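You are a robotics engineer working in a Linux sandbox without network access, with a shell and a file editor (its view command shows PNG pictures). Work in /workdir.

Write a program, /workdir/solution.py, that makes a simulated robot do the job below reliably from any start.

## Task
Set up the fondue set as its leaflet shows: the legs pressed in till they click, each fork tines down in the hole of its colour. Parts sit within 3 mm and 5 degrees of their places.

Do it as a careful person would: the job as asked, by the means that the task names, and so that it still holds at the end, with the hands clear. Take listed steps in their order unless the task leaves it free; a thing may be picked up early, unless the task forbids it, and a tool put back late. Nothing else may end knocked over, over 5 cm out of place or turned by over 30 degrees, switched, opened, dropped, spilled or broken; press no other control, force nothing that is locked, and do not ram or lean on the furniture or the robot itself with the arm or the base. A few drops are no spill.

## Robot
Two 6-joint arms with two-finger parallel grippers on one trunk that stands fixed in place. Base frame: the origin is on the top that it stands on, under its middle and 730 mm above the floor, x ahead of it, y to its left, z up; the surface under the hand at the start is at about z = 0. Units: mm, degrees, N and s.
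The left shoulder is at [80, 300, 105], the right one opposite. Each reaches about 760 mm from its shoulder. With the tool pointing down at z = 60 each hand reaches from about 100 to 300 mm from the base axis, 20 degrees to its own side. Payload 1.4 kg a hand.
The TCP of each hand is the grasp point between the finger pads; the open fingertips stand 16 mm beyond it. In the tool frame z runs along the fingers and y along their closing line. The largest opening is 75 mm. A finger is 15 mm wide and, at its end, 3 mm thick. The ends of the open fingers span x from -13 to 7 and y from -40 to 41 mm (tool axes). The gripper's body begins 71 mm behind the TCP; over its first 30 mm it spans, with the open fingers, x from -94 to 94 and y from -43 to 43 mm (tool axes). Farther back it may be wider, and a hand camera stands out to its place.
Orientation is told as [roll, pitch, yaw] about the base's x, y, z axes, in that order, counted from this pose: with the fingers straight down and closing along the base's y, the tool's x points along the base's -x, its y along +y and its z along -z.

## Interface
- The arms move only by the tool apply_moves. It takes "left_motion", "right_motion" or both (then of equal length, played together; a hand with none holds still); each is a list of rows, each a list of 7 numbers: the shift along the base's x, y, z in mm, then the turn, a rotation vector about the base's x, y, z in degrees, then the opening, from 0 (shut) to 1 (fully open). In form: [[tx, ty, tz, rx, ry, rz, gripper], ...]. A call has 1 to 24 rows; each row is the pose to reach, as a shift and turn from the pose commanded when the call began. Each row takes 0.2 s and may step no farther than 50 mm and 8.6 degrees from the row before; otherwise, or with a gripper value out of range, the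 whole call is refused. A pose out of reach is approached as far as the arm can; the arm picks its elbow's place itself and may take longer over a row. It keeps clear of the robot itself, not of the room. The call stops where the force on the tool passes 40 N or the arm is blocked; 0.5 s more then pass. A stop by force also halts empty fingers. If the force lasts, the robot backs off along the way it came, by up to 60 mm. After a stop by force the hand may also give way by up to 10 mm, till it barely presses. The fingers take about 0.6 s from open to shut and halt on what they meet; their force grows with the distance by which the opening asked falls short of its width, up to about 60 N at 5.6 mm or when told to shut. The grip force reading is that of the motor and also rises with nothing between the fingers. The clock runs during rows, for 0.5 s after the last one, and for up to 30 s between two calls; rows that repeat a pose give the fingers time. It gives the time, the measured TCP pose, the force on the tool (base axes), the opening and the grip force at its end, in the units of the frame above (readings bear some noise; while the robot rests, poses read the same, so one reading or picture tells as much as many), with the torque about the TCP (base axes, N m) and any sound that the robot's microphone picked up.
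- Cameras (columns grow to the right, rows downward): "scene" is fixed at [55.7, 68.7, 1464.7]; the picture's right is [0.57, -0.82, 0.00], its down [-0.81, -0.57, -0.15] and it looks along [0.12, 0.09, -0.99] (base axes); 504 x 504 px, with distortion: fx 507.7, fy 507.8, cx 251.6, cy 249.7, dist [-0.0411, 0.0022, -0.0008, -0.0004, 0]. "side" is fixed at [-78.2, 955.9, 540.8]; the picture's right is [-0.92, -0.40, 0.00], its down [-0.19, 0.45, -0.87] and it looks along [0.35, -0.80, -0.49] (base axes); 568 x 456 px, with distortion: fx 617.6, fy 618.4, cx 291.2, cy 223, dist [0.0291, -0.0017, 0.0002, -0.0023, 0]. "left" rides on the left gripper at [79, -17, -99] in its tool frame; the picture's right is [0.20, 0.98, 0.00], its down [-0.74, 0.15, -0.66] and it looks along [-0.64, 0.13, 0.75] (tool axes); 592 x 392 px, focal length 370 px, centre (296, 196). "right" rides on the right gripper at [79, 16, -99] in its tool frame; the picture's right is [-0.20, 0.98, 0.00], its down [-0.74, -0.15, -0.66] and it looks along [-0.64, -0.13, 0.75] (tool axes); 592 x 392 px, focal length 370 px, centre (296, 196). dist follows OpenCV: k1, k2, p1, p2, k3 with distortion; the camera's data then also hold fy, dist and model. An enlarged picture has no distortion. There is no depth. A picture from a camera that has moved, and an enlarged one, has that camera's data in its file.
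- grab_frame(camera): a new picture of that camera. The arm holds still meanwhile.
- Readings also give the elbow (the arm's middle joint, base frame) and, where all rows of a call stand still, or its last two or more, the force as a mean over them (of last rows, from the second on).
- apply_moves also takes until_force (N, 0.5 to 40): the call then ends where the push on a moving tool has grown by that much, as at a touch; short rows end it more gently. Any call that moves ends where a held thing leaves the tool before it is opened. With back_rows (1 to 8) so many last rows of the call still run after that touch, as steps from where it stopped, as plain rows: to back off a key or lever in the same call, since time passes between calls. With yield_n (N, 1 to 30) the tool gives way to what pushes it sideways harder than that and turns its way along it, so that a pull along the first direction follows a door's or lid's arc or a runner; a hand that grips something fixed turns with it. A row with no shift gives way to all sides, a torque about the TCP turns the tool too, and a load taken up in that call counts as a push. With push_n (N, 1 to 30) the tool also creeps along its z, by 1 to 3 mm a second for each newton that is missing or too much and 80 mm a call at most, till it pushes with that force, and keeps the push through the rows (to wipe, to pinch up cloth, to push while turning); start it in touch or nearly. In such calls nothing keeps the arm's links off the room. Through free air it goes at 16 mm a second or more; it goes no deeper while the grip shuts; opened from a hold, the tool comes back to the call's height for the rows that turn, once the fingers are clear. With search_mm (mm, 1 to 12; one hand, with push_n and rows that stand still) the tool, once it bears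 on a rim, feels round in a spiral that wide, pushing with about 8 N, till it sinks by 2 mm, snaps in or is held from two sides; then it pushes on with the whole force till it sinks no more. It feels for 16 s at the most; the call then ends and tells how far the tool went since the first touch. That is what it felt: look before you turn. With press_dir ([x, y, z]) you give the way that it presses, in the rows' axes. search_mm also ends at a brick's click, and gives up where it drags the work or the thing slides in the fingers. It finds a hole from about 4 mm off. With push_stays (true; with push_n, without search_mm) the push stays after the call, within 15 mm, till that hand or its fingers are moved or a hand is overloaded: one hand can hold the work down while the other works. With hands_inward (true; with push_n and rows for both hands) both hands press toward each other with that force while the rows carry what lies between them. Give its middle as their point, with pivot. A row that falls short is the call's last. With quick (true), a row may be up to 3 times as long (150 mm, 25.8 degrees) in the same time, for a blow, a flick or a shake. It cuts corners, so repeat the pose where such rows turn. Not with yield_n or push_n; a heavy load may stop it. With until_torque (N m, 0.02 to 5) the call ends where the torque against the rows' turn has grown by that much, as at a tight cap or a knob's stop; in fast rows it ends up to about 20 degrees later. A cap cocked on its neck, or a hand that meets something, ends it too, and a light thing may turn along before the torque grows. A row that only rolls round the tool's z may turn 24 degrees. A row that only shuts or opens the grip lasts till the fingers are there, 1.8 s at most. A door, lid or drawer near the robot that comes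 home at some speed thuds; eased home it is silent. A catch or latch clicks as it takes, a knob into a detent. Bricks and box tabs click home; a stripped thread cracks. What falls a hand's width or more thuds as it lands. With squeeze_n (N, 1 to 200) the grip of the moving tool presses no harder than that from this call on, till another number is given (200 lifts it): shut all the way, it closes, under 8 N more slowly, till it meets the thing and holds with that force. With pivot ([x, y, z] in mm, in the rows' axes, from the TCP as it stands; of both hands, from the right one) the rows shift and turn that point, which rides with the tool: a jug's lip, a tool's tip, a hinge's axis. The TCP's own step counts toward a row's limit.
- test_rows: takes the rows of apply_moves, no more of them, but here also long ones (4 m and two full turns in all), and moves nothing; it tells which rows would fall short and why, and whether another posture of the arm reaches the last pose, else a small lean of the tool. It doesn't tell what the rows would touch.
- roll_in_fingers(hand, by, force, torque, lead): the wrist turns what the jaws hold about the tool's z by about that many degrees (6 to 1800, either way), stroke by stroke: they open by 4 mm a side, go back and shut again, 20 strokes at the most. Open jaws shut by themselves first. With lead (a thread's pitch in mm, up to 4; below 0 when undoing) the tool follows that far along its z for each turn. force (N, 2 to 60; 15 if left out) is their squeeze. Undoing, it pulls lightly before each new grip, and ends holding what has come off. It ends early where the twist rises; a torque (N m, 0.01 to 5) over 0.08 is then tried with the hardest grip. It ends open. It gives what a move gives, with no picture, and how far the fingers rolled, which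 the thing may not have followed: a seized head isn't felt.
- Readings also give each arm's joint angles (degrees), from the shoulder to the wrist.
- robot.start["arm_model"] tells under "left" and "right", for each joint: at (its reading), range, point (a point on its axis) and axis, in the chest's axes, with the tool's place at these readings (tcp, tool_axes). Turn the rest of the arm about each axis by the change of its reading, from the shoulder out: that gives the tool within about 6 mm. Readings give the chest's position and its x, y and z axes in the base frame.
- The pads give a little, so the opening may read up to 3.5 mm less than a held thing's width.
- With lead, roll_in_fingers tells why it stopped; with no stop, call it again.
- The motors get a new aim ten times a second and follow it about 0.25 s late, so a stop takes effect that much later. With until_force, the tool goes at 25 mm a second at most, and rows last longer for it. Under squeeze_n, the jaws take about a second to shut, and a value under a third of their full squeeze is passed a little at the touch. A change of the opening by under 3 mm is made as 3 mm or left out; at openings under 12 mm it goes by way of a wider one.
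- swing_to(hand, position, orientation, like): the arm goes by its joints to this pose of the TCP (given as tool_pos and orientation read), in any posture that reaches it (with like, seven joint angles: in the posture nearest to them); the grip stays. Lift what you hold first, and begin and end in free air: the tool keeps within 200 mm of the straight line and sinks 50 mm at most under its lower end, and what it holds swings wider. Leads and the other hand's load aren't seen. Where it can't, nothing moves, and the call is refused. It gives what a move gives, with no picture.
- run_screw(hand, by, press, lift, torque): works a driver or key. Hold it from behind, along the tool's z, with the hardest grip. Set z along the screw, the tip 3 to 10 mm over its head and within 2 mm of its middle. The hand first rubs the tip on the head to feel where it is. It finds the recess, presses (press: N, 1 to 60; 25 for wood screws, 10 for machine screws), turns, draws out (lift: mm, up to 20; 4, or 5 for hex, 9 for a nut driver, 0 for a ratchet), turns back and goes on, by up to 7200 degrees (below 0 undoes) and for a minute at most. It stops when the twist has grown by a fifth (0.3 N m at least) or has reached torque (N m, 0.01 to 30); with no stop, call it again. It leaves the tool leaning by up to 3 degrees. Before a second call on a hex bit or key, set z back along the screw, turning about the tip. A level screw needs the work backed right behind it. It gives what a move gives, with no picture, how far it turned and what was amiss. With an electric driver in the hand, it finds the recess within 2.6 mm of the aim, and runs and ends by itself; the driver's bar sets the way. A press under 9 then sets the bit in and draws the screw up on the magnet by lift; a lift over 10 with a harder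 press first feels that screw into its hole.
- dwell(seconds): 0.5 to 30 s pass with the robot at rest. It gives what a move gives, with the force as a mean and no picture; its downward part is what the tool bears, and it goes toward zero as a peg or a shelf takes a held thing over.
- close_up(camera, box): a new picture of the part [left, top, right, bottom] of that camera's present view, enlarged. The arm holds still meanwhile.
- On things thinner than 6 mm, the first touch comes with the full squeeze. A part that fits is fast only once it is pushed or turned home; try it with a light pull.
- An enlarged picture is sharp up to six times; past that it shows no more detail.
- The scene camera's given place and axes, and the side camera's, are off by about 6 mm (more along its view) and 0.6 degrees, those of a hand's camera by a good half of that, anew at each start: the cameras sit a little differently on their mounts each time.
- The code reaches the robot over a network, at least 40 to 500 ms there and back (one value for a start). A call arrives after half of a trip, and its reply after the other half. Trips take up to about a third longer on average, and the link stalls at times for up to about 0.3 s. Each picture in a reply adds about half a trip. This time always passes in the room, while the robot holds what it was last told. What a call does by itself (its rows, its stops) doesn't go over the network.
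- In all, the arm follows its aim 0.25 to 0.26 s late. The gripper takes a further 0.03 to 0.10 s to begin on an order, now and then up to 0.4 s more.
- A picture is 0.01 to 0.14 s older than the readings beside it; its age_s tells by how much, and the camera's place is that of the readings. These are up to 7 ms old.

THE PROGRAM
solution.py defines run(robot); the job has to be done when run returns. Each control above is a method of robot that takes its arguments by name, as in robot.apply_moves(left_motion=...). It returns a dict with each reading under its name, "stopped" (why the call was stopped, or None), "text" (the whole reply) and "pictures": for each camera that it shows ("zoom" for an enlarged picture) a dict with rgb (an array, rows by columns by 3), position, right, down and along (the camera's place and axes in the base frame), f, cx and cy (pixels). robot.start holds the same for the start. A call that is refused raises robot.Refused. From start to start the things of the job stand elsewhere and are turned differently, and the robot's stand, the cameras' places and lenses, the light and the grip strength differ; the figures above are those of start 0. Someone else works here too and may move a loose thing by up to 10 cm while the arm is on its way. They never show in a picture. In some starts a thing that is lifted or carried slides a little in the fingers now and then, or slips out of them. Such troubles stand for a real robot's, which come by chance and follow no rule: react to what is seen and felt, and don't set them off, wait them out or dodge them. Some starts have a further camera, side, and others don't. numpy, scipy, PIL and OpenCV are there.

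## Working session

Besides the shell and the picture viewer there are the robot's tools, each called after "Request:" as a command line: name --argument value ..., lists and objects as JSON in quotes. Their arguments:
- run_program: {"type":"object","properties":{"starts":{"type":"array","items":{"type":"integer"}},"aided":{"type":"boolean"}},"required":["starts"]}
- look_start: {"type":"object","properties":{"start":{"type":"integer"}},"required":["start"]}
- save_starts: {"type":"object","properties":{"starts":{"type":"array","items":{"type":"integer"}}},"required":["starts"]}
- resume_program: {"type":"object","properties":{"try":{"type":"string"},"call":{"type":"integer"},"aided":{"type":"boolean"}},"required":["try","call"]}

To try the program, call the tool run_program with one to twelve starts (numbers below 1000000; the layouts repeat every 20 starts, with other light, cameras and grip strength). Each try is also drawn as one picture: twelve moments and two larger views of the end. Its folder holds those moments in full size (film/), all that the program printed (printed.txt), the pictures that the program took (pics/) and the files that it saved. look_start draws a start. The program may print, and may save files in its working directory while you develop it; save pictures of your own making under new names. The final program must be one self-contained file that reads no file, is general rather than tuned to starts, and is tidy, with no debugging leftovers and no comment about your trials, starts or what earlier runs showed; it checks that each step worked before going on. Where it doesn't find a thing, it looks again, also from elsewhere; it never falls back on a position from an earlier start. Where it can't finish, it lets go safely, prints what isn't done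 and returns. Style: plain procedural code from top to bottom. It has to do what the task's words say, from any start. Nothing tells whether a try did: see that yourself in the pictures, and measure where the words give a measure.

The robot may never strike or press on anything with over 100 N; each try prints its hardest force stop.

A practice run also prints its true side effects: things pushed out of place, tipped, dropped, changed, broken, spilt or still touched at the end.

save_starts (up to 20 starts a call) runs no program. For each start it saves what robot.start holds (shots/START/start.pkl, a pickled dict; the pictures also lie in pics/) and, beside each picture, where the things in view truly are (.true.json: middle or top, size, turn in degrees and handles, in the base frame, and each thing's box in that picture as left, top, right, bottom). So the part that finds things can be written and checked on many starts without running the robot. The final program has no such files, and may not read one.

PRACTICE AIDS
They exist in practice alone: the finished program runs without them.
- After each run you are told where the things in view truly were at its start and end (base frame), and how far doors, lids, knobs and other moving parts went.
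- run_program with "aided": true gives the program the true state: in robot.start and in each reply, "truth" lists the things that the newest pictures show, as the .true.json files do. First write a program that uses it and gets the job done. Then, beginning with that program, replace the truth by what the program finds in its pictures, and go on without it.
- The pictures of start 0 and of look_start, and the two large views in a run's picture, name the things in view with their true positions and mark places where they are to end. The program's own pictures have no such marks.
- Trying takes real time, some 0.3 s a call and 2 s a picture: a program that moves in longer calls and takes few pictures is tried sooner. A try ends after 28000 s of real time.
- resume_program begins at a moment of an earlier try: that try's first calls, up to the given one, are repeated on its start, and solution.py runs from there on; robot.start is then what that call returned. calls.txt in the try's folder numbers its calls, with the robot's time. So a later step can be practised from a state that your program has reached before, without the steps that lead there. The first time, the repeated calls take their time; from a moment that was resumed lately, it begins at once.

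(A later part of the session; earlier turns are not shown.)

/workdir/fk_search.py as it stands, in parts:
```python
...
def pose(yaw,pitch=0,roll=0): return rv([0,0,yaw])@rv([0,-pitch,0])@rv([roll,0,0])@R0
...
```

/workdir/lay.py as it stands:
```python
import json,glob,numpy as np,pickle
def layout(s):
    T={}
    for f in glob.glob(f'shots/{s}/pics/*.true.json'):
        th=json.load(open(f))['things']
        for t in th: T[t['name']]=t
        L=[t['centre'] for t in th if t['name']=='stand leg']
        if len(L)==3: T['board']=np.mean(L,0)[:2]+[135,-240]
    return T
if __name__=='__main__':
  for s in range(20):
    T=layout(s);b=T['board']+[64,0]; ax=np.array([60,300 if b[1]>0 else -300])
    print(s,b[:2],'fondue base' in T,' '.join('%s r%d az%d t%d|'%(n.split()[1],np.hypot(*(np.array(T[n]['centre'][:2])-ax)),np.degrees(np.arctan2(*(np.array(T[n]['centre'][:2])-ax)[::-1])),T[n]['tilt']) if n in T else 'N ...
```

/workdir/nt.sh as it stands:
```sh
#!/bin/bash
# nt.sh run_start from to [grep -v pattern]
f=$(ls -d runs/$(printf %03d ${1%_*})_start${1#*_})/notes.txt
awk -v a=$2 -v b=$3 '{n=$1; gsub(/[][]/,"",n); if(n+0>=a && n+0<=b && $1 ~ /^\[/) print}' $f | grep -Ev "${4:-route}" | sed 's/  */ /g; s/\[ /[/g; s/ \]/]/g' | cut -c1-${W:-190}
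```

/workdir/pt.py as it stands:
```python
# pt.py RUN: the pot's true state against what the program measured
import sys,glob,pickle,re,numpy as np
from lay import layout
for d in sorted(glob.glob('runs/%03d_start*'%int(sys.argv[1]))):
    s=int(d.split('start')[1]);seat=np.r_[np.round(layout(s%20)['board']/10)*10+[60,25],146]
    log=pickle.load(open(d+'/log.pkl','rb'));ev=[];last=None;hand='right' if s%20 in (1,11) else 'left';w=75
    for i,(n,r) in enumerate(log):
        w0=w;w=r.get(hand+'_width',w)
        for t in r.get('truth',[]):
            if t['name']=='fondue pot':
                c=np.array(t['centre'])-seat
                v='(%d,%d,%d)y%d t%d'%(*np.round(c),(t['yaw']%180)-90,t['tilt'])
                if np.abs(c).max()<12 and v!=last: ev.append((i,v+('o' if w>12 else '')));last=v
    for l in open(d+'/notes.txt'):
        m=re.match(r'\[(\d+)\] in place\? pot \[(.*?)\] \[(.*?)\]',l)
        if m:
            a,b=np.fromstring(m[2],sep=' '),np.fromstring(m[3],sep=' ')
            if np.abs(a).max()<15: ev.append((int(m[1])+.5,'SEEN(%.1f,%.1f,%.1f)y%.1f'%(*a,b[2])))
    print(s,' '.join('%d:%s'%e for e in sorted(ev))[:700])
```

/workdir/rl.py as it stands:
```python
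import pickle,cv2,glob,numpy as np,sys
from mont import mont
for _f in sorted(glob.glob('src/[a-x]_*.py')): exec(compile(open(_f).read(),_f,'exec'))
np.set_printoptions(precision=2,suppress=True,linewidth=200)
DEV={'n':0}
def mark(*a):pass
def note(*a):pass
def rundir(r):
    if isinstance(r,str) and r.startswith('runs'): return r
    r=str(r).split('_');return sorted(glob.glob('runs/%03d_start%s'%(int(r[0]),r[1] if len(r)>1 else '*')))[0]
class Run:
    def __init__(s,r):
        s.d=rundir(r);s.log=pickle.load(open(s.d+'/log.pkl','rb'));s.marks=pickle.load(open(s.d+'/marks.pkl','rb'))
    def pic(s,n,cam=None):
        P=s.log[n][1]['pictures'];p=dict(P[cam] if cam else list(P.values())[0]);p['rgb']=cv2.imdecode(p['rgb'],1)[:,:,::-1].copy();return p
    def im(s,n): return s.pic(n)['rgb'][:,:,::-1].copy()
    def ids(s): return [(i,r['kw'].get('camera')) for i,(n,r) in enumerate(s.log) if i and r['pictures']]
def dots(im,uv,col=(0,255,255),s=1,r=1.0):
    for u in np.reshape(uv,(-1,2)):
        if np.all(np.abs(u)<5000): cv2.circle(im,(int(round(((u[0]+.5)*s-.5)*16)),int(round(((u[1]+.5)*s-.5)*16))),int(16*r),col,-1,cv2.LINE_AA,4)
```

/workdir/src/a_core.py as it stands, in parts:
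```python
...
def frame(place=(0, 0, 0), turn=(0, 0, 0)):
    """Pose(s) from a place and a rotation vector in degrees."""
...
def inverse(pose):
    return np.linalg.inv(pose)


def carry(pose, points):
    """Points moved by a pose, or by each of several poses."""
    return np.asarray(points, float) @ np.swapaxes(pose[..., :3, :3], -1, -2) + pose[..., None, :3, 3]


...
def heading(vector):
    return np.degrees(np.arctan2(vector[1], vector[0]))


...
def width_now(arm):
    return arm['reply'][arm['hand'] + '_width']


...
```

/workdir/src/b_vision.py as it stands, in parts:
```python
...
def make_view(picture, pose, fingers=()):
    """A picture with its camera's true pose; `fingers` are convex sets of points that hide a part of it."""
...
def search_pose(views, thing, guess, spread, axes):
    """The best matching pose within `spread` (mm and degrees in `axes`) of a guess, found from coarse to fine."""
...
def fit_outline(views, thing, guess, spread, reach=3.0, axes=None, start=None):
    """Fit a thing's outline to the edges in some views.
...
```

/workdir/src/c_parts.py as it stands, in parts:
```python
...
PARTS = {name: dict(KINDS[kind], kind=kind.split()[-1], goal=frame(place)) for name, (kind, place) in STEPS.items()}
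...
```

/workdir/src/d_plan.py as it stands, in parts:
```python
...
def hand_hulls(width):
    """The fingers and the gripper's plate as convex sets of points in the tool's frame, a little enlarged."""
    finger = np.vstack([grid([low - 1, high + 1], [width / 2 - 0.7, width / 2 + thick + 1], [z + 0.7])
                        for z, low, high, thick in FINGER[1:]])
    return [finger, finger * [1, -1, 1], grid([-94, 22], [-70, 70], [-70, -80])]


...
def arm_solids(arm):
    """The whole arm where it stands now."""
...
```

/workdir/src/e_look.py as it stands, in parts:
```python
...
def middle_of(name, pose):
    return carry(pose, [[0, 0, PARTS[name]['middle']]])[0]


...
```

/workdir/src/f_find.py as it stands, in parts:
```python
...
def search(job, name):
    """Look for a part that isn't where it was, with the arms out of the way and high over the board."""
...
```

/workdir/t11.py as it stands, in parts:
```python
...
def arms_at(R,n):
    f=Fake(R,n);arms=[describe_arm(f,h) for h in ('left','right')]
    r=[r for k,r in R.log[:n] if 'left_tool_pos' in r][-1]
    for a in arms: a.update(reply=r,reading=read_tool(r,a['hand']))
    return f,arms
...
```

Request:
run_program --starts '[63,67,68,69,70,72,57,61]' --aided true

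```text
start 63: the program ran to its end; ended at 1173 s after 601 calls; force stops 0; side effects: none; picture: runs/018_start63/film.png
truly, at the start (base frame, mm): burner cup middle [257.0, 403.0, 24.0], turned -167.0 degrees; fuel tin middle [215.0, 329.0, 25.0], turned -170.0 degrees; burner lid middle [168.0, 215.0, 25.0], turned 83.0 degrees; pot ring middle [425.0, 45.0, 16.0], turned -90.0 degrees; fondue pot middle [384.0, 548.0, 41.0], turned -127.0 degrees; fondue fork middle [261.0, 31.0, 27.0], turned -90.0 degrees; fondue fork middle [261.0, 115.0, 27.0], turned -90.0 degrees; fondue fork middle [261.0, -11.0, 27.0], turned -90.0 degrees; fondue fork middle [261.0, 73.0, 27.0], turned -90.0 degrees; stand leg middle [185.0, 580.0, 60.0], turned -90.0 degrees; stand leg middle [185.0, 530.0, 60.0], turned -90.0 degrees; stand leg middle [185.0, 480.0, 60.0], turned -90.0 degrees; fondue base middle [384.0, 290.0, 45.0], turned -90.0 degrees; grey work board middle [320.0, 290.0, 16.0], turned -90.0 degrees; teal t-shirt middle [338.0, -161.0, 32.0], its own corners (two of the hem, then the upper outer ends) [[259.0, -165.0, 1.0], [331.0, -157.0, 1.0], [387.0, -259.0, 1.0], [283.0, -84.0, 1.0]], the middle of its top edge [422.0, -183.0, 5.0], 20% lying open; fondue set leaflet middle [595.0, 290.0, 133.0], turned -90.0 degrees
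truly, at the end (base frame, mm): burner cup middle [380.0, 316.0, 42.0], turned 168.0 degrees; fuel tin middle [379.0, 316.0, 47.0], turned 178.0 degrees; burner lid middle [381.0, 316.0, 64.0], turned 110.0 degrees; pot ring middle [379.0, 315.0, 116.0], turned 99.0 degrees; fondue pot middle [380.0, 315.0, 146.0], turned -90.0 degrees; fondue fork middle [436.0, 198.0, 121.0], turned 90.0 degrees; fondue fork middle [402.0, 199.0, 121.0], turned 89.0 degrees; fondue fork middle [364.0, 198.0, 121.0], turned 92.0 degrees; fondue fork middle [328.0, 198.0, 121.0], turned 91.0 degrees; stand leg middle [351.0, 365.0, 76.0], turned -142.0 degrees; stand leg middle [351.0, 265.0, 76.0], turned -157.0 degrees; stand leg middle [438.0, 315.0, 76.0], turned -141.0 degrees; grey work board middle [320.0, 290.0, 16.0], turned -90.0 degrees; fondue base middle [384.0, 290.0, 45.0], turned -90.0 degrees; teal t-shirt middle [338.0, -161.0, 32.0], its own corners (two of the hem, then the upper outer ends) [[259.0, -165.0, 1.0], [331.0, -157.0, 1.0], [387.0, -259.0, 1.0], [283.0, -84.0, 1.0]], the middle of its top edge [422.0, -183.0, 5.0], 20% lying open; fondue set leaflet middle [595.0, 290.0, 133.0], turned -90.0 degrees
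ok cup 74 194.3; ok tin 103 240.7; ok lid 132 284.8; ok leg 1 158 325.3; ok leg 2 182 363.6; ok leg 3 206 401.8; ring: the ring slipped out of the fingers
ok ring 294 601.6; ok pot 359 727.3; ok red fork 438 859.5; ok yellow fork 483 947.0; ok green fork 539 1049.1; ok blue fork 600 1158.5; The fondue set is set up.

start 67: the program ran to its end; ended at 973 s after 502 calls; force stops 0; side effects: none; picture: runs/018_start67/film.png
truly, at the start (base frame, mm): burner cup middle [152.0, 44.0, 14.0], turned -6.0 degrees; fuel tin middle [278.0, 268.0, 25.0], turned -120.0 degrees; burner lid middle [287.0, 164.0, 25.0], turned 60.0 degrees; pot ring middle [475.0, -55.0, 16.0], turned -90.0 degrees; fondue pot middle [416.0, 447.0, 41.0], turned -157.0 degrees; fondue fork middle [311.0, -69.0, 27.0], turned -90.0 degrees; fondue fork middle [311.0, 15.0, 27.0], turned -90.0 degrees; fondue fork middle [311.0, -111.0, 27.0], turned -90.0 degrees; fondue fork middle [311.0, -27.0, 27.0], turned -90.0 degrees; stand leg middle [235.0, 480.0, 60.0], turned -90.0 degrees; stand leg middle [235.0, 430.0, 60.0], turned -90.0 degrees; stand leg middle [235.0, 380.0, 60.0], turned -90.0 degrees; teal t-shirt middle [388.0, -261.0, 32.0], its own corners (two of the hem, then the upper outer ends) [[309.0, -265.0, 1.0], [381.0, -257.0, 1.0], [437.0, -359.0, 1.0], [333.0, -184.0, 1.0]], the middle of its top edge [472.0, -283.0, 5.0], 20% lying open; red napkin middle [365.0, 698.0, 17.0], its own corners [[344.0, 802.0, 1.0], [272.0, 685.0, 5.0], [356.0, 554.0, 26.0], [467.0, 754.0, 1.0]], 35% lying open; lid middle [665.0, -230.0, 167.0], turned -90.0 degrees; lid middle [665.0, -380.0, 167.0], turned -90.0 degrees
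truly, at the end (base frame, mm): burner cup middle [429.0, 215.0, 42.0], turned 46.0 degrees; fuel tin middle [429.0, 216.0, 47.0], turned 151.0 degrees; burner lid middle [430.0, 215.0, 64.0], turned 76.0 degrees; pot ring middle [430.0, 216.0, 116.0], turned -65.0 degrees; fondue pot middle [430.0, 215.0, 146.0], turned 88.0 degrees; fondue fork middle [486.0, 99.0, 121.0], turned 90.0 degrees; fondue fork middle [450.0, 99.0, 121.0], turned 89.0 degrees; fondue fork middle [414.0, 99.0, 121.0], turned 91.0 degrees; fondue fork middle [379.0, 99.0, 121.0], turned 90.0 degrees; stand leg middle [401.0, 265.0, 76.0], turned -137.0 degrees; stand leg middle [401.0, 165.0, 76.0], turned -143.0 degrees; stand leg middle [488.0, 215.0, 76.0], turned -127.0 degrees; teal t-shirt middle [388.0, -261.0, 32.0], its own corners (two of the hem, then the upper outer ends) [[309.0, -265.0, 1.0], [381.0, -257.0, 1.0], [437.0, -359.0, 1.0], [333.0, -184.0, 1.0]], the middle of its top edge [472.0, -283.0, 5.0], 20% lying open; grey work board middle [370.0, 190.0, 16.0], turned -90.0 degrees; fondue base middle [434.0, 190.0, 45.0], turned -90.0 degrees; lid middle [665.0, -230.0, 167.0], turned -90.0 degrees
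ok cup 67 167.2; ok tin 96 215.0; ok lid 123 260.8; ok leg 1 147 300.9; ok leg 2 171 341.3; ok leg 3 196 382.6; ok ring 230 451.6; ok pot 264 520.1; ok red fork 330 634.0; ok yellow fork 376 728.3; ok green fork 436 842.8; ok blue fork 501 959.7; The fondue set is set up.

start 68: the program ran to its end; ended at 1103 s after 586 calls; force stops 0; side effects: none; picture: runs/018_start68/film.png
truly, at the start (base frame, mm): burner cup middle [170.0, 76.0, 14.0], turned -19.0 degrees; fuel tin middle [164.0, 156.0, 15.0], turned -108.0 degrees; burner lid middle [280.0, 160.0, 25.0], turned -155.0 degrees; pot ring middle [475.0, -5.0, 16.0], turned -90.0 degrees; fondue pot middle [395.0, 501.0, 41.0], turned 151.0 degrees; fondue fork middle [311.0, -19.0, 27.0], turned -90.0 degrees; fondue fork middle [311.0, 65.0, 27.0], turned -90.0 degrees; fondue fork middle [311.0, -61.0, 27.0], turned -90.0 degrees; fondue fork middle [311.0, 23.0, 27.0], turned -90.0 degrees; stand leg middle [235.0, 530.0, 60.0], turned -90.0 degrees; stand leg middle [235.0, 480.0, 60.0], turned -90.0 degrees; stand leg middle [235.0, 430.0, 60.0], turned -90.0 degrees; fondue base middle [434.0, 240.0, 45.0], turned -90.0 degrees; grey work board middle [370.0, 240.0, 16.0], turned -90.0 degrees; teal t-shirt middle [388.0, -211.0, 32.0], its own corners (two of the hem, then the upper outer ends) [[309.0, -215.0, 1.0], [381.0, -207.0, 1.0], [437.0, -309.0, 1.0], [333.0, -134.0, 1.0]], the middle of its top edge [472.0, -233.0, 5.0], 20% lying open; fondue set leaflet middle [645.0, 240.0, 133.0], turned -90.0 degrees
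truly, at the end (base frame, mm): burner cup middle [429.0, 266.0, 42.0], turned 36.0 degrees; fuel tin middle [431.0, 265.0, 47.0], turned -61.0 degrees; burner lid middle [430.0, 266.0, 64.0], turned -130.0 degrees; pot ring middle [429.0, 265.0, 116.0], turned -60.0 degrees; fondue pot middle [430.0, 263.0, 146.0], turned 91.0 degrees; fondue fork middle [486.0, 149.0, 121.0], turned 89.0 degrees; fondue fork middle [451.0, 149.0, 121.0], turned 90.0 degrees; fondue fork middle [414.0, 149.0, 121.0], turned 91.0 degrees; fondue fork middle [378.0, 149.0, 121.0], turned 91.0 degrees; stand leg middle [401.0, 215.0, 76.0], turned -153.0 degrees; stand leg middle [401.0, 315.0, 76.0], turned -138.0 degrees; stand leg middle [488.0, 265.0, 76.0], turned -133.0 degrees; grey work board middle [370.0, 240.0, 16.0], turned -90.0 degrees; teal t-shirt middle [388.0, -211.0, 32.0], its own corners (two of the hem, then the upper outer ends) [[309.0, -215.0, 1.0], [381.0, -207.0, 1.0], [437.0, -309.0, 1.0], [333.0, -134.0, 1.0]], the middle of its top edge [472.0, -233.0, 5.0], 20% lying open; fondue base middle [434.0, 240.0, 45.0], turned -90.0 degrees; fondue set leaflet middle [645.0, 240.0, 133.0], turned -90.0 degrees
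ok cup 77 189.6; ok tin 107 241.2; ok lid 134 286.3; ok leg 1 161 328.0; ok leg 2 185 367.6; ok leg 3 209 407.7; ok ring 237 455.0; ok pot 306 584.1; ok red fork 381 713.2; ok yellow fork 453 847.2; ok green fork 518 968.6; ok blue fork 585 1089.6; The fondue set is set up.

start 69: the program ran to its end; ended at 1006 s after 539 calls; force stops 0; side effects: none; picture: runs/018_start69/film.png
truly, at the start (base frame, mm): burner cup middle [211.0, 375.0, 24.0], turned -49.0 degrees; fuel tin middle [220.0, 295.0, 25.0], turned -90.0 degrees; burner lid middle [194.0, 174.0, 25.0], turned -22.0 degrees; pot ring middle [425.0, 45.0, 16.0], turned -90.0 degrees; fondue pot middle [365.0, 515.0, 41.0], turned 0.0 degrees; fondue fork middle [261.0, 31.0, 27.0], turned -90.0 degrees; fondue fork middle [261.0, 115.0, 27.0], turned -90.0 degrees; fondue fork middle [261.0, -11.0, 27.0], turned -90.0 degrees; fondue fork middle [261.0, 73.0, 27.0], turned -90.0 degrees; stand leg middle [185.0, 580.0, 60.0], turned -90.0 degrees; stand leg middle [185.0, 530.0, 60.0], turned -90.0 degrees; stand leg middle [185.0, 480.0, 60.0], turned -90.0 degrees; fondue base middle [384.0, 290.0, 45.0], turned -90.0 degrees; grey work board middle [320.0, 290.0, 16.0], turned -90.0 degrees; teal t-shirt middle [338.0, -161.0, 32.0], its own corners (two of the hem, then the upper outer ends) [[259.0, -165.0, 1.0], [331.0, -157.0, 1.0], [387.0, -259.0, 1.0], [283.0, -84.0, 1.0]], the middle of its top edge [422.0, -183.0, 5.0], 20% lying open; fondue set leaflet middle [595.0, 290.0, 133.0], turned -90.0 degrees
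truly, at the end (base frame, mm): burner cup middle [380.0, 316.0, 42.0], turned -86.0 degrees; fuel tin middle [381.0, 317.0, 47.0], turned -95.0 degrees; burner lid middle [379.0, 315.0, 64.0], turned 15.0 degrees; pot ring middle [380.0, 315.0, 116.0], turned -52.0 degrees; fondue pot middle [381.0, 314.0, 146.0], turned -91.0 degrees; fondue fork middle [261.0, 31.0, 27.0], turned -90.0 degrees; fondue fork middle [261.0, 115.0, 27.0], turned -90.0 degrees; fondue fork middle [261.0, -11.0, 27.0], turned -90.0 degrees; fondue fork middle [261.0, 73.0, 27.0], turned -90.0 degrees; stand leg middle [351.0, 365.0, 76.0], turned -148.0 degrees; stand leg middle [351.0, 265.0, 76.0], turned -150.0 degrees; stand leg middle [438.0, 315.0, 76.0], turned -149.0 degrees; grey work board middle [320.0, 290.0, 16.0], turned -90.0 degrees; fondue base middle [384.0, 290.0, 45.0], turned -90.0 degrees; teal t-shirt middle [338.0, -161.0, 32.0], its own corners (two of the hem, then the upper outer ends) [[259.0, -165.0, 1.0], [331.0, -157.0, 1.0], [387.0, -259.0, 1.0], [283.0, -84.0, 1.0]], the middle of its top edge [422.0, -183.0, 5.0], 20% lying open; fondue set leaflet middle [595.0, 290.0, 133.0], turned -90.0 degrees
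ok cup 78 183.5; ok tin 107 223.6; ok lid 134 263.7; ok leg 1 159 300.8; ok leg 2 183 335.8; ok leg 3 205 369.3; ok ring 233 413.4; ok pot 270 481.4; red fork: there is no way to bring the red fork to its place
Stopped: the red fork couldn't be set in its place. Not done: red fork, yellow fork, green fork, blue fork.

start 70: the program ran to its end; ended at 1358 s after 721 calls; force stops 0; side effects: none; picture: runs/018_start70/film.png
truly, at the start (base frame, mm): burner cup middle [125.0, 181.0, 14.0], turned 30.0 degrees; fuel tin middle [233.0, 321.0, 25.0], turned -175.0 degrees; burner lid middle [216.0, 187.0, 25.0], turned -23.0 degrees; pot ring middle [425.0, 45.0, 16.0], turned -90.0 degrees; fondue pot middle [395.0, 545.0, 41.0], turned 167.0 degrees; fondue fork middle [261.0, 31.0, 27.0], turned -90.0 degrees; fondue fork middle [261.0, 115.0, 27.0], turned -90.0 degrees; fondue fork middle [261.0, -11.0, 27.0], turned -90.0 degrees; fondue fork middle [261.0, 73.0, 27.0], turned -90.0 degrees; stand leg middle [185.0, 580.0, 60.0], turned -90.0 degrees; stand leg middle [185.0, 530.0, 60.0], turned -90.0 degrees; stand leg middle [185.0, 480.0, 60.0], turned -90.0 degrees; fondue base middle [384.0, 290.0, 45.0], turned -90.0 degrees; grey work board middle [320.0, 290.0, 16.0], turned -90.0 degrees; teal t-shirt middle [338.0, -161.0, 32.0], its own corners (two of the hem, then the upper outer ends) [[259.0, -165.0, 1.0], [331.0, -157.0, 1.0], [387.0, -259.0, 1.0], [283.0, -84.0, 1.0]], the middle of its top edge [422.0, -183.0, 5.0], 20% lying open; fondue set leaflet middle [598.0, 275.0, 133.0], turned -90.0 degrees
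truly, at the end (base frame, mm): burner cup middle [379.0, 316.0, 42.0], turned 65.0 degrees; fuel tin middle [380.0, 317.0, 47.0], turned 169.0 degrees; burner lid middle [379.0, 315.0, 64.0], turned -7.0 degrees; pot ring middle [380.0, 316.0, 116.0], turned -48.0 degrees; fondue pot middle [380.0, 314.0, 146.0], turned 88.0 degrees; fondue fork middle [437.0, 197.0, 121.0], turned 90.0 degrees; fondue fork middle [400.0, 198.0, 121.0], turned 88.0 degrees; fondue fork middle [364.0, 198.0, 121.0], turned 90.0 degrees; fondue fork middle [328.0, 198.0, 121.0], turned 89.0 degrees; stand leg middle [351.0, 265.0, 76.0], turned -166.0 degrees; stand leg middle [438.0, 315.0, 76.0], turned -147.0 degrees; stand leg middle [351.0, 365.0, 76.0], turned -135.0 degrees; grey work board middle [320.0, 290.0, 16.0], turned -90.0 degrees; fondue base middle [384.0, 290.0, 45.0], turned -90.0 degrees; teal t-shirt middle [338.0, -161.0, 32.0], its own corners (two of the hem, then the upper outer ends) [[259.0, -165.0, 1.0], [331.0, -157.0, 1.0], [387.0, -259.0, 1.0], [283.0, -84.0, 1.0]], the middle of its top edge [422.0, -183.0, 5.0], 20% lying open; fondue set leaflet middle [598.0, 275.0, 133.0], turned -90.0 degrees
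ok cup 80 224.2; ok tin 109 266.6; lid: the lid doesn't go down
lid: the lid doesn't go down
ok lid 188 408.3; ok leg 1 218 465.3; ok leg 2 242 501.4; ok leg 3 266 540.2; ok ring 293 584.8; ok pot 428 832.3; ok red fork 500 948.4; yellow fork: the yellow fork is no longer where it was
ok yellow fork 592 1120.8; ok green fork 655 1228.8; ok blue fork 720 1340.4; The fondue set is set up.

start 72: the program ran to its end; ended at 1142 s after 631 calls; force stops 0; side effects: none; picture: runs/018_start72/film.png
truly, at the start (base frame, mm): burner cup middle [236.0, 355.0, 24.0], turned -147.0 degrees; fuel tin middle [101.0, 129.0, 15.0], turned 45.0 degrees; burner lid middle [244.0, 262.0, 25.0], turned 0.0 degrees; pot ring middle [425.0, 45.0, 16.0], turned -90.0 degrees; fondue pot middle [354.0, 544.0, 41.0], turned -167.0 degrees; fondue fork middle [261.0, 31.0, 27.0], turned -90.0 degrees; fondue fork middle [261.0, 115.0, 27.0], turned -90.0 degrees; fondue fork middle [261.0, -11.0, 27.0], turned -90.0 degrees; fondue fork middle [261.0, 73.0, 27.0], turned -90.0 degrees; stand leg middle [185.0, 580.0, 60.0], turned -90.0 degrees; stand leg middle [185.0, 530.0, 60.0], turned -90.0 degrees; stand leg middle [185.0, 480.0, 60.0], turned -90.0 degrees; fondue base middle [384.0, 290.0, 45.0], turned -90.0 degrees; grey work board middle [320.0, 290.0, 16.0], turned -90.0 degrees; teal t-shirt middle [338.0, -161.0, 32.0], its own corners (two of the hem, then the upper outer ends) [[259.0, -165.0, 1.0], [331.0, -157.0, 1.0], [387.0, -259.0, 1.0], [283.0, -84.0, 1.0]], the middle of its top edge [422.0, -183.0, 5.0], 20% lying open; fondue set leaflet middle [595.0, 290.0, 133.0], turned -90.0 degrees
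truly, at the end (base frame, mm): burner cup middle [381.0, 314.0, 42.0], turned -173.0 degrees; fuel tin middle [381.0, 315.0, 47.0], turned 129.0 degrees; burner lid middle [381.0, 315.0, 64.0], turned 10.0 degrees; pot ring middle [381.0, 315.0, 116.0], turned -51.0 degrees; fondue pot middle [381.0, 315.0, 146.0], turned 94.0 degrees; fondue fork middle [436.0, 199.0, 121.0], turned 91.0 degrees; fondue fork middle [400.0, 198.0, 121.0], turned 90.0 degrees; fondue fork middle [364.0, 198.0, 121.0], turned 96.0 degrees; fondue fork middle [328.0, 198.0, 121.0], turned 96.0 degrees; stand leg middle [351.0, 365.0, 76.0], turned -147.0 degrees; stand leg middle [351.0, 265.0, 76.0], turned -166.0 degrees; stand leg middle [438.0, 315.0, 76.0], turned -145.0 degrees; grey work board middle [320.0, 290.0, 16.0], turned -90.0 degrees; fondue base middle [384.0, 290.0, 45.0], turned -90.0 degrees; teal t-shirt middle [338.0, -161.0, 32.0], its own corners (two of the hem, then the upper outer ends) [[259.0, -165.0, 1.0], [331.0, -157.0, 1.0], [387.0, -259.0, 1.0], [283.0, -84.0, 1.0]], the middle of its top edge [422.0, -183.0, 5.0], 20% lying open; fondue set leaflet middle [595.0, 290.0, 133.0], turned -90.0 degrees
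ok cup 79 208.7; ok tin 107 255.3; ok lid 135 295.9; ok leg 1 160 334.1; ok leg 2 185 370.6; ok leg 3 209 407.1; ok ring 236 449.3; ok pot 375 699.8; ok red fork 439 801.3; ok yellow fork 506 911.9; ok green fork 571 1019.7; ok blue fork 630 1128.2; The fondue set is set up.

start 57: the program ran to its end; ended at 985 s after 571 calls; force stops 0; side effects: none; picture: runs/018_start57/film.png
truly, at the start (base frame, mm): burner cup middle [271.0, 248.0, 24.0], turned 93.0 degrees; fuel tin middle [190.0, 148.0, 20.0], turned -95.0 degrees; burner lid middle [153.0, 61.0, 15.0], turned 152.0 degrees; pot ring middle [475.0, -5.0, 16.0], turned -90.0 degrees; fondue pot middle [410.0, 503.0, 41.0], turned -2.0 degrees; fondue fork middle [311.0, -19.0, 27.0], turned -90.0 degrees; fondue fork middle [311.0, 65.0, 27.0], turned -90.0 degrees; fondue fork middle [311.0, -61.0, 27.0], turned -90.0 degrees; fondue fork middle [311.0, 23.0, 27.0], turned -90.0 degrees; stand leg middle [235.0, 530.0, 60.0], turned -90.0 degrees; stand leg middle [235.0, 480.0, 60.0], turned -90.0 degrees; stand leg middle [235.0, 430.0, 60.0], turned -90.0 degrees; teal t-shirt middle [388.0, -211.0, 32.0], its own corners (two of the hem, then the upper outer ends) [[309.0, -215.0, 1.0], [381.0, -207.0, 1.0], [437.0, -309.0, 1.0], [333.0, -134.0, 1.0]], the middle of its top edge [472.0, -233.0, 5.0], 20% lying open; fondue base middle [434.0, 240.0, 45.0], turned -90.0 degrees; grey work board middle [370.0, 240.0, 16.0], turned -90.0 degrees; fondue set leaflet middle [645.0, 240.0, 133.0], turned -90.0 degrees
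truly, at the end (base frame, mm): burner cup middle [430.0, 266.0, 42.0], turned 107.0 degrees; fuel tin middle [431.0, 267.0, 47.0], turned -32.0 degrees; burner lid middle [430.0, 266.0, 64.0], turned -135.0 degrees; pot ring middle [430.0, 265.0, 116.0], turned -64.0 degrees; fondue pot middle [431.0, 264.0, 146.0], turned -93.0 degrees; fondue fork middle [486.0, 149.0, 121.0], turned 90.0 degrees; fondue fork middle [450.0, 149.0, 121.0], turned 93.0 degrees; fondue fork middle [414.0, 149.0, 121.0], turned 90.0 degrees; fondue fork middle [378.0, 149.0, 121.0], turned 90.0 degrees; stand leg middle [401.0, 215.0, 76.0], turned -157.0 degrees; stand leg middle [401.0, 315.0, 76.0], turned -138.0 degrees; stand leg middle [488.0, 265.0, 76.0], turned -142.0 degrees; grey work board middle [370.0, 240.0, 16.0], turned -90.0 degrees; teal t-shirt middle [388.0, -211.0, 32.0], its own corners (two of the hem, then the upper outer ends) [[309.0, -215.0, 1.0], [381.0, -207.0, 1.0], [437.0, -309.0, 1.0], [333.0, -134.0, 1.0]], the middle of its top edge [472.0, -233.0, 5.0], 20% lying open; fondue base middle [434.0, 240.0, 45.0], turned -90.0 degrees; fondue set leaflet middle [645.0, 240.0, 133.0], turned -90.0 degrees
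ok cup 68 156.2; ok tin 96 197.5; ok lid 123 239.5; ok leg 1 148 275.9; ok leg 2 172 310.8; ok leg 3 197 348.4; ok ring 233 413.1; ok pot 271 482.0; ok red fork 349 599.7; ok yellow fork 424 728.1; ok green fork 496 849.1; ok blue fork 570 973.6; The fondue set is set up.

start 61: the program ran to its end; ended at 1104 s after 642 calls; force stops 0; side effects: none; picture: runs/018_start61/film.png
truly, at the start (base frame, mm): burner cup middle [293.0, -94.0, 24.0], turned 178.0 degrees; fuel tin middle [148.0, -270.0, 15.0], turned -175.0 degrees; burner lid middle [157.0, -349.0, 15.0], turned -95.0 degrees; pot ring middle [475.0, -405.0, 16.0], turned -90.0 degrees; fondue pot middle [400.0, 86.0, 41.0], turned 17.0 degrees; fondue fork middle [311.0, -419.0, 27.0], turned -90.0 degrees; fondue fork middle [311.0, -335.0, 27.0], turned -90.0 degrees; fondue fork middle [311.0, -461.0, 27.0], turned -90.0 degrees; fondue fork middle [311.0, -377.0, 27.0], turned -90.0 degrees; stand leg middle [235.0, 130.0, 60.0], turned -90.0 degrees; stand leg middle [235.0, 80.0, 60.0], turned -90.0 degrees; stand leg middle [235.0, 30.0, 60.0], turned -90.0 degrees; red napkin middle [365.0, 348.0, 17.0], its own corners [[344.0, 452.0, 1.0], [272.0, 335.0, 5.0], [356.0, 204.0, 26.0], [467.0, 404.0, 1.0]], 35% lying open; fondue base middle [434.0, -160.0, 45.0], turned -90.0 degrees; grey work board middle [370.0, -160.0, 16.0], turned -90.0 degrees; fondue set leaflet middle [649.0, -201.0, 133.0], turned -90.0 degrees
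truly, at the end (base frame, mm): burner cup middle [431.0, -134.0, 42.0], turned 161.0 degrees; fuel tin middle [431.0, -135.0, 47.0], turned -50.0 degrees; burner lid middle [430.0, -135.0, 64.0], turned 70.0 degrees; pot ring middle [430.0, -134.0, 116.0], turned -21.0 degrees; fondue pot middle [430.0, -136.0, 146.0], turned 89.0 degrees; fondue fork middle [486.0, -252.0, 121.0], turned 91.0 degrees; fondue fork middle [450.0, -253.0, 121.0], turned 92.0 degrees; fondue fork middle [414.0, -253.0, 121.0], turned 88.0 degrees; fondue fork middle [378.0, -251.0, 121.0], turned 90.0 degrees; stand leg middle [401.0, -85.0, 76.0], turned -131.0 degrees; stand leg middle [401.0, -185.0, 76.0], turned -132.0 degrees; stand leg middle [488.0, -135.0, 76.0], turned -132.0 degrees; red napkin middle [365.0, 348.0, 17.0], its own corners [[344.0, 452.0, 1.0], [272.0, 335.0, 5.0], [356.0, 204.0, 26.0], [467.0, 404.0, 1.0]], 35% lying open; grey work board middle [370.0, -160.0, 16.0], turned -90.0 degrees; fondue base middle [434.0, -160.0, 45.0], turned -90.0 degrees; teal t-shirt middle [388.0, -611.0, 32.0], its own corners (two of the hem, then the upper outer ends) [[309.0, -615.0, 1.0], [381.0, -607.0, 1.0], [437.0, -709.0, 1.0], [333.0, -534.0, 1.0]], the middle of its top edge [472.0, -633.0, 5.0], 20% lying open
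ok cup 75 183.0; ok tin 110 244.4; ok lid 139 293.3; ok leg 1 165 329.4; ok leg 2 193 369.3; ok leg 3 221 408.6; ok ring 256 468.3; ok pot 339 608.3; red fork: the arm was stopped on its way
ok red fork 412 716.9; ok yellow fork 492 848.2; ok green fork 554 946.4; ok blue fork 641 1090.5; The fondue set is set up.
```

```bash
cd /workdir && W=200 ./nt.sh 18_69 270 540 'route|viewp|play|base' | head -60; grep -E "leads red" runs/018_start69/notes.txt | head -3 | cut -c1-200
```

```text
[270] part pot 2 0.76 0.60 [1.35 -2.69 0.73 0.15 -0.35 -1.29] [375.06 327.46 114.27]
[270] evidence pot [0.73 0.76] [114, 108]
[270] in place? pot [1.5 -1.58 -0.73] [0.54 -0.5 -1.17]
[274] part red fork 2 0.16 0.16 [2.55 10.71 -11.73 -1.78 0.03 -0.93] [302.92 566.38 9.61]
[274] part red fork 2 0.38 0.30 [7.02 12.6 4.32 -0.99 0.09 2.91] [296.15 857.8 18.91]
[274] evidence red fork [0.49 0.09] [29, 54]
[274] in place? red fork [-127.05 597.32 -61.25] [71.89 -66.29 72.98]
[274] grasp red fork [0, 0] -1.00 0.93
[274] grasp red fork [0, 0] -1.00 -1.00
[274] grasp red fork [0, 0] -1.00 -1.00
[274] FAILED red fork there is no way to bring the red fork to its place
[278] part red fork 2 0.31 0.16 [-6.2 -1.15 -4.35 -1.75 -0.18 1.05] [287.4 856.39 12.66]
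[278] part red fork 2 0.29 0.17 [-9.98 -2.26 -5.7 0.13 -0.03 -0.65] [305.69 566.22 15.32]
[278] part red fork 2 0.35 0.26 [-3.93 -2.04 -17.13 -3.27 2.75 -2.73] [298.71 855.89 -3.46]
[278] part red fork 2 0.35 0.29 [-5.02 12.36 -16.22 0.62 4.78 -2.82] [305.26 580.63 3.02]
[291] leads red fork 0.50 0.09[409. 429. 27.]89 0.09[402. 424. 44.]89 0.08[434. 430. 27.]89
[295] leads red fork 0.56 0.44[297. 686. 17.]89 0.09[409. 429. 27.]89 0.09[402. 424. 44.]89
[300] part red fork 2 0.24 0.16 [0.92 -11.13 -7.37 -1.72 -0.13 -5.69] [282.53 813.98 5.44]
[300] part red fork 2 0.17 0.11 [6.92 1.01 -9.32 -0.88 -0.41 -1.77] [330.33 539.42 9.97]
[300] part red fork 2 0.29 0.14 [5.32 -0.84 -6.02 -8.48 -2.73 -5.99] [288.13 822.81 -10.42]
[300] part red fork 2 0.24 0.16 [5.42 -1.07 -8.57 -5.11 -1.07 -7.48] [314.93 536.13 21.14]
[313] leads red fork 0.50 0.10[408. 429. 27.]89 0.09[402. 424. 44.]89 0.08[412. 289. 44.]89
[317] leads red fork 0.56 0.10[408. 429. 27.]89 0.09[402. 424. 44.]89 0.08[412. 289. 44.]89
[319] leads red fork 0.54 0.10[408. 429. 27.]89 0.09[402. 424. 44.]89 0.08[412. 289. 44.]89
[321] leads red fork 0.52 0.20[371. 691. 17.]89 0.10[408. 429. 27.]89 0.09[402. 424. 44.]89
[324] leads red fork 0.51 0.20[371. 691. 17.]89 0.10[408. 429. 27.]89 0.09[402. 424. 44.]89
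[326] leads red fork 0.49 0.54[508. 602. 17.]89 0.43[388. 491. 27.]89 0.38[394. 502. 27.]89
[331] part red fork 2 -0.01 0.06 [6.21 -0.47 -0.35 0.06 0.11 0.12] [654.16 612.09 16.4]
[331] part red fork 2 0.05 0.07 [1.23 12.65 7.92 0.06 2.96 -6.62] [359.91 619.8 32.15]
[331] part red fork 2 0.03 0.03 [-3.23 6.87 3.05 0.1 -15.3 11.42] [635.05 646.22 56.41]
[331] part red fork 2 0.10 0.15 [5.97 23.75 1.54 -0.15 -8.32 -11.72] [367.01 643.21 -1.69]
[344] leads red fork 0.50 0.09[410. 431. 15.]89 0.08[423. 290. 32.]89 0.07[502. 378. 5.]89
[348] leads red fork 0.56 0.09[410. 431. 15.]89 0.08[423. 290. 32.]89 0.07[502. 378. 5.]89
[350] leads red fork 0.54 0.09[410. 431. 15.]89 0.08[423. 290. 32.]89 0.07[502. 378. 5.]89
[352] leads red fork 0.52 0.09[410. 431. 15.]89 0.08[423. 290. 32.]89 0.07[502. 378. 5.]89
[355] leads red fork 0.51 0.09[410. 431. 15.]89 0.08[423. 290. 32.]89 0.07[502. 378. 5.]89
[357] leads red fork 0.49 0.45[393. 500. 15.]89 0.43[396. 507. 15.]89 0.42[191. 481. 15.]89
[361] part red fork 2 -0.01 0.00 [0. 0. -0. -0. 0. 0.] [335.88 372.44 15.]
[361] part red fork 2 -0.01 0.00 [0. -0. -0. -0. 0. 0.] [453.74 637.41 15.]
[361] part red fork 2 0.05 0.01 [-9.72 8.97 5.02 -14.25 5.21 -12.66] [301.5 401.37 56.]
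[361] part red fork 2 0.03 0.00 [0. -0. -0. -0. 0. 0.] [453.74 637.41 15.]
[373] leads red fork 0.50 0.10[412. 432. 15.]89 0.08[438. 433. 15.]89 0.08[423. 291. 32.]89
[377] leads red fork 0.56 0.10[412. 432. 15.]89 0.08[438. 433. 15.]89 0.08[423. 291. 32.]89
[379] leads red fork 0.54 0.10[412. 432. 15.]89 0.08[438. 433. 15.]89 0.08[423. 291. 32.]89
[381] leads red fork 0.52 0.10[412. 432. 15.]89 0.08[438. 433. 15.]89 0.08[423. 291. 32.]89
[384] leads red fork 0.51 0.10[412. 432. 15.]89 0.08[438. 433. 15.]89 0.08[423. 291. 32.]89
[386] leads red fork 0.49 0.38[192. 476. 15.]89 0.36[387. 477. 15.]89 0.31[450. 566. 15.]89
[390] part red fork 2 0.18 0.17 [0.47 -0.03 -0.61 -0.4 0.08 0.07] [198.06 616.01 13.42]
[390] part red fork 2 0.10 0.07 [-13.8 3.23 5.78 -2.94 0.2 -9.07] [149.81 332.38 27.95]
[390] part red fork 2 0.21 0.31 [-1.65 23.74 -9.86 4.77 0.42 -1.17] [199.01 639.14 16.71]
[390] part red fork 2 0.23 0.16 [-27.13 1.55 10.43 3.99 0.44 -4.63] [147.13 329.11 15.82]
[402] leads red fork 0.50 0.10[410. 430. 15.]89 0.08[423. 291. 32.]89 0.07[438. 433. 15.]89
[406] leads red fork 0.56 0.10[410. 430. 15.]89 0.08[423. 291. 32.]89 0.07[438. 433. 15.]89
[408] leads red fork 0.54 0.10[410. 430. 15.]89 0.08[423. 291. 32.]89 0.07[438. 433. 15.]89
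[410] leads red fork 0.52 0.10[410. 430. 15.]89 0.08[423. 291. 32.]89 0.07[438. 433. 15.]89
[413] leads red fork 0.51 0.10[410. 430. 15.]89 0.08[423. 291. 32.]89 0.07[438. 433. 15.]89
[415] leads red fork 0.49 0.50[515. 616. 5.]89 0.43[390. 502. 15.]89 0.42[533. 608. 5.]89
[420] part red fork 2 -0.04 0.02 [2.58 -0.27 0.21 -0.01 -0.04 0.14] [657.62 621.05 5.32]
[420] part red fork 2 0.11 0.16 [4.88 13.35 6.88 0.04 -3.09 -5.96] [370.57 639.09 4.33]
[420] part red fork 2 0.04 0.05 [-3.25 23.79 4.53 -0.13 -13.48 1.82] [647.73 649.21 42.1]
[12] leads red fork 0.58 0.40[310.  19.  27.]89 0.25[432. 528.  27.]89 0.24[438. 555.  27.]89
[49] leads red fork 0.56 0.40[310.  19.  27.]89 0.25[432. 528.  27.]89 0.24[438. 555.  27.]89
[51] leads red fork 0.54 0.57[300. 696.  17.]89 0.40[310.  19.  27.]89 0.30[203. 486.  27.]89
```

```bash
cd /workdir && python3 pt.py 18 | cut -c1-250; for s in 63 67 68 70 72 57 61; do echo "== $s"; grep -E "stays|in place\? .* fork .{0,14}\] \[" runs/018_start$s/notes.txt | awk '/stays/{printf "%s ", $3; next}' | cut -c1-400; echo; done
```

```text
57 262:(0,-1,6)y-3 t1 263:(0,-1,1)y-3 t1 265:(1,-1,0)y-3 t0o 271:SEEN(0.4,-1.0,-0.8)y-3.1
61 300:(0,-1,5)y5 t0 301:(0,0,1)y5 t1 303:(0,0,0)y5 t0o 308:SEEN(0.5,-0.2,-0.7)y5.2 314:(0,0,1)y5 t1 331:(0,0,5)y-1 t0 332:(0,0,1)y-1 t1 334:(0,-1,0)y-1 t0o 339:SEEN(0.7,-0.6,-0.9)y0.0
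63 321:(-2,0,6)y5 t0 322:(-1,0,0)y5 t0 324:(0,0,0)y5 t0o 329:SEEN(0.1,-0.4,-1.1)y4.5 335:(0,0,1)y3 t1 351:(0,0,5)y1 t0 352:(0,0,1)y0 t1 354:(0,0,0)y0 t0o 359:SEEN(-1.4,2.0,0.2)y1.7
67 256:(-1,0,5)y-2 t1 257:(0,0,1)y-2 t0 259:(0,0,0)y-2 t0o 264:SEEN(-0.3,1.0,-0.6)y-1.6
68 266:(0,-3,7)y-4 t1 267:(0,-1,1)y-4 t0 269:(0,-1,0)y-4 t0o 274:SEEN(0.6,-0.7,-0.7)y-4.5 280:(1,-1,1)y-3 t1 298:(0,-2,5)y1 t1 299:(0,-2,1)y1 t1 301:(0,-2,0)y1 t0o 306:SEEN(1.1,-1.5,-1.1)y0.1
69 261:(1,-3,5)y-2 t1 262:(0,-1,1)y-1 t1 264:(1,-1,0)y-1 t0o 270:SEEN(1.5,-1.6,-0.7)y-1.2
70 320:(0,-1,6)y-4 t1 321:(0,0,1)y-4 t1 323:(0,0,0)y-4 t0o 329:SEEN(0.3,-0.9,-1.1)y-3.7 335:(0,2,0)y-2 t0 353:(0,-1,6)y4 t0 354:(1,-1,0)y4 t0 361:SEEN(2.0,-2.4,-1.6)y1.7 367:(1,1,0)y6 t0 385:(0,0,6)y6 t0 386:(1,0,0)y6 t0 394:SEEN(-1.0,1.0,0.7)y7.0 40
72 265:(1,-3,7)y-5 t1 266:(1,-1,1)y-4 t1 268:(1,-1,0)y-4 t0o 274:SEEN(1.4,-0.6,-0.5)y-7.9 281:(2,0,0)y-3 t0 299:(0,1,5)y7 t0 300:(0,0,1)y7 t1 302:(0,0,0)y7 t0o 307:SEEN(0.9,0.6,-0.8)y6.4 314:(1,1,1)y6 t1 332:(1,-1,7)y-3 t0 333:(0,-1,1)y-3 t1 335:(1,-
== 63
-6.96 -6.93 -7.17 -7.01 -6.99 -7.06 -6.63 -6.99 -7.08 -7.07 -0.30 1.41 -7.27 -7.23 -7.39 -0.86 -7.21 -7.66 -7.17 -7.46 -7.30 -0.39 

== 67
-7.01 -6.98 -6.95 -6.96 -6.95 -6.71 -6.89 -0.39 -0.20 -7.19 -7.23 -7.26 -7.34 -0.64 -7.15 -7.20 -7.16 -7.18 -6.96 -7.08 -6.95 -0.16 

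== 68
-7.04 -6.86 -6.96 -6.67 -7.10 -6.72 -7.04 -6.72 -7.03 -0.40 -7.14 -7.02 -7.25 -7.15 -7.20 -7.31 -7.24 -0.48 -7.30 -7.27 -7.29 -7.27 -7.36 -0.65 -7.16 -7.44 -7.26 -7.40 -7.23 -7.03 -7.18 -0.35 

== 70
-7.10 -7.09 -7.09 -7.09 -7.05 -7.18 -7.13 -6.96 -7.14 -0.10 -7.25 -7.24 -7.24 -7.07 -6.65 -0.57 -7.21 -7.46 -7.38 -7.38 -7.20 -0.30 -7.22 -7.32 -7.26 -7.21 -7.00 -0.56 

== 72
-7.15 -7.21 -7.15 -7.13 -7.01 -6.92 -0.62 -7.06 -7.19 -7.13 -7.17 -7.09 -7.01 -0.67 -6.91 -6.92 -7.02 -7.01 -0.70 -7.23 -7.08 -7.28 -7.35 -0.62 

== 57
-7.07 -7.17 -6.95 -7.17 -7.07 -6.91 -7.12 -7.03 -7.07 -6.96 -0.47 -7.30 -7.26 -7.23 -7.21 -7.17 -7.18 -7.25 -7.12 -7.16 -0.08 -7.21 -7.21 -7.18 -7.12 -7.15 -7.12 -7.34 -7.33 -0.60 -7.41 -7.35 -7.34 -7.18 -7.40 -7.14 -7.21 -7.33 -7.17 -0.46 

== 61
-7.47 -7.49 -7.38 -7.47 -7.58 -7.41 -7.38 -7.52 -7.36 -0.91 -7.56 -7.54 -7.50 -7.53 -7.50 -0.92 -7.50 -7.48 -7.45 -7.28 -7.43 -0.86 -7.47 -7.44 -7.09 -7.04 -7.23 -7.10 -6.26 -6.99 -0.28 
```

```bash
cd /workdir && cat > t16.py <<'EOF'
# offline: pot yaw in two-view fits
from t11 import *
import re
rl.note=lambda *a:0
for d in sorted(glob.glob('runs/01[78]_start*')):
    R=Run(d);txt=open(d+'/notes.txt').read();by=float(re.search(r'base at \S+ \[(.*)\]',txt)[1].split()[5]);out=[]
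    base=frame([float(v) for v in re.search(r'base at \S+ \[(.*)\]',txt)[1].split()[:3]],[0,0,by])
    for n,k,fs in R.marks:
        if k!='fit' or len(fs)!=2 or fs[0][4]!='pot_shape': continue
        views=[]
        for f in fs:
            fk,arms=arms_at(R,f[0]);hand=R.log[f[0]][1]['kw']['camera'];arm=[a for a in arms if a['hand']==hand][0];other=[a for a in arms if a is not arm][0]
            other['fit']=[m['fit'] for _,kk,m in R.marks if kk=='arm' and m['hand']==other['hand']][0]
            tool=f[6]@inverse(arm['camera']);v=make_view(R.pic(f[0]),f[6],[carry(tool,p) for p in hand_hulls(width_now(arm))]);v['solids']=arm_solids(other);views.append(v)
        tr=[t for f in fs for t in R.log[f[0]][1].get('truth',[]) if t['name']=='fondue pot']
        if not tr: continue
        ty=tr[-1]['yaw']-90;pose=fs[0][7]
        err=lambda p:(heading((inverse(base)@p)[:2,0])-ty+90)%180-90
        ax=frame(middle_of('pot',pose));S=[2,2,2,1,1,12]
        p,m=search_pose(views,PARTS['pot'],pose,S,ax);p2,q,inf=fit_outline(views,PARTS['pot'],pose,np.array(S)/2,1.5,ax,p)
        out.append('%d%s z%d %.1f>%.1f>%.1f(%.1f)'%(n,hand[0],pose[2,3],err(pose),err(p),err(p2),np.linalg.inv(inf+np.eye(6)*.01)[5,5]**.5))
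    print(d[5:],' | '.join(out))
EOF
python3 t16.py
```

```text
017_start21 262r z13 0.3>0.4>0.3(0.1) | 268r z20 -5.6>-7.8>-5.4(2.8) | 268r z-2 4.3>7.2>4.5(0.5) | 288r z11 -0.2>-0.4>-0.2(0.1) | 307l z133 0.2>-2.3>-1.9(0.2) | 319r z114 0.7>0.0>0.6(0.2)
017_start42 238l z11 -0.5>-0.4>-0.5(0.1) | 257r z134 0.1>-0.3>-0.5(0.2) | 271l z114 -0.7>-0.7>-0.8(0.1)
017_start44 257l z9 0.7>0.6>0.7(0.1) | 276r z132 -1.6>1.3>0.7(0.4) | 290l z114 0.6>0.5>0.2(0.2)
017_start5 239l z10 0.6>0.2>0.6(0.1) | 258r z132 3.8>-2.2>-1.3(0.4) | 270l z113 -0.3>0.1>-0.4(0.1) | 289r z135 -0.8>-1.0>-0.7(0.2) | 302l z113 -0.4>-0.7>-0.4(0.1)
017_start51 239r z11 0.1>0.5>0.1(0.1) | 267r z113 -1.0>-1.2>-1.0(0.1) | 285l z135 -0.1>1.4>0.0(0.3) | 296r z114 -0.3>-0.4>-0.2(0.2)
017_start57 246l z9 -0.5>-0.5>-0.5(0.1) | 265r z132 -0.2>-1.4>-0.3(0.3) | 278l z114 0.5>0.6>0.5(0.1)
018_start57 238l z10 -0.3>-0.2>-0.3(0.1) | 257r z134 3.0>-1.7>-0.7(0.3) | 271l z114 -0.1>-0.1>-0.1(0.1)
018_start61 260r z11 0.5>0.6>0.4(0.1) | 278r z11 -0.6>-0.0>0.1(0.2) | 297l z132 -5.8>0.6>0.5(0.3) | 308r z114 0.2>0.5>0.5(0.2) | 327l z133 0.9>1.5>1.1(0.3) | 339r z114 1.0>0.8>1.0(0.2)
018_start63 298l z10 0.0>0.1>0.0(0.1) | 317r z137 -4.0>6.7>1.1(0.3) | 329l z113 -0.5>-0.3>-0.5(0.1) | 348r z134 -0.2>4.2>2.9(0.4) | 359l z115 1.7>1.2>1.7(0.1)
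018_start67 234l z10 0.0>-0.1>0.0(0.1) | 253r z132 2.0>0.6>0.3(0.2) | 264l z114 0.4>0.3>0.4(0.1)
018_start68 241l z10 -0.2>-0.3>-0.2(0.1) | 260r z133 3.7>-2.2>-1.1(0.3) | 274l z114 -0.5>-0.3>-0.5(0.1) | 293r z134 -0.8>-2.4>-1.4(0.4) | 306l z113 -0.9>-0.7>-0.7(0.1)
018_start69 238l z9 0.2>0.1>0.2(0.1) | 257r z134 2.0>-1.2>-0.5(0.3) | 270l z114 -0.2>-0.1>-0.3(0.2)
018_start70 298l z10 -1.2>-0.4>-1.2(0.1) | 317r z135 3.6>-1.9>-0.9(0.3) | 348r z136 -3.9>0.1>0.0(0.2) | 361l z113 -2.4>-1.3>-1.8(0.1) | 380r z136 -6.2>-1.1>-0.8(0.2) | 394l z115 1.0>0.8>1.0(0.1) | 414r z133 2.7>-1.8>-0.6(0.4)
018_start72 241l z11 -0.2>-0.4>-0.2(0.1) | 260r z134 4.3>-2.0>-1.2(0.3) | 274l z114 -3.9>-0.3>-0.6(0.1) | 294r z132 -6.6>1.2>0.5(0.3) | 307l z114 -0.6>-0.2>-0.6(0.1) | 327r z134 3.8>-1.2>-0.6(0.3) | 341l z114 -0.6>-0.4>-0.6(0.1) | 361r z130 -3.4>0.4>0.3(0.2) | 375l z113 -0.6>-0.2>-0.7(0.1)
```

```bash
cd /workdir && grep -E "^\[(12|49|51)\] leads" runs/018_start69/notes.txt | cut -c1-170; python3 show.py 18_69 4 0.75 3-12 51 272 274
```

```text
[12] leads cup 0.58 0.63[204. 390.  28.]0 0.41[210. 304.  28.]0 0.36[203. 386.  28.]0
[12] leads tin 0.58 0.72[212. 310.  30.]0 0.34[206. 394.  30.]0 0.29[192. 103.  30.]0
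[12] leads lid 0.58 0.96[186. 187.  25.]0 0.26[205. 388.  25.]0 0.23[190. 166.  25.]0
[12] leads leg 1 0.58 0.84[178. 496.  62.]0 0.79[178. 597.  62.]0 0.79[178. 547.  62.]0
[12] leads leg 2 0.58 0.79[178. 597.  62.]0 0.79[178. 547.  62.]0 0.60[425. 184.  62.]0
[12] leads leg 3 0.58 0.79[178. 547.  62.]0 0.60[425. 184.  62.]0 0.51[27.  1. 52.]0
[12] leads ring 0.58 0.84[417.  58.  22.]0 0.46[407.  54.  22.]0 0.45[409.  65.  22.]0
[12] leads pot 0.58 0.90[359. 532.  70.]0 0.10[352. 535.  70.]0 0.10[356. 510.  70.]0
[12] leads red fork 0.58 0.40[310.  19.  27.]89 0.25[432. 528.  27.]89 0.24[438. 555.  27.]89
[12] leads yellow fork 0.58 0.53[202. 128.  27.]89 0.38[310.  25.  27.]89 0.37[310.  42.  27.]89
[12] leads green fork 0.58 0.60[202.   2.  27.]89 0.49[212.   2.  27.]89 0.43[183.   2.  27.]89
[12] leads blue fork 0.58 0.70[202.  86.  27.]89 0.49[185.  86.  27.]89 0.48[153. 590.  27.]89
[49] leads red fork 0.56 0.40[310.  19.  27.]89 0.25[432. 528.  27.]89 0.24[438. 555.  27.]89
[51] leads red fork 0.54 0.57[300. 696.  17.]89 0.40[310.  19.  27.]89 0.30[203. 486.  27.]89
[3, 4, 5, 6, 7, 8, 9, 10, 11, 12, 51, 272, 274]
```

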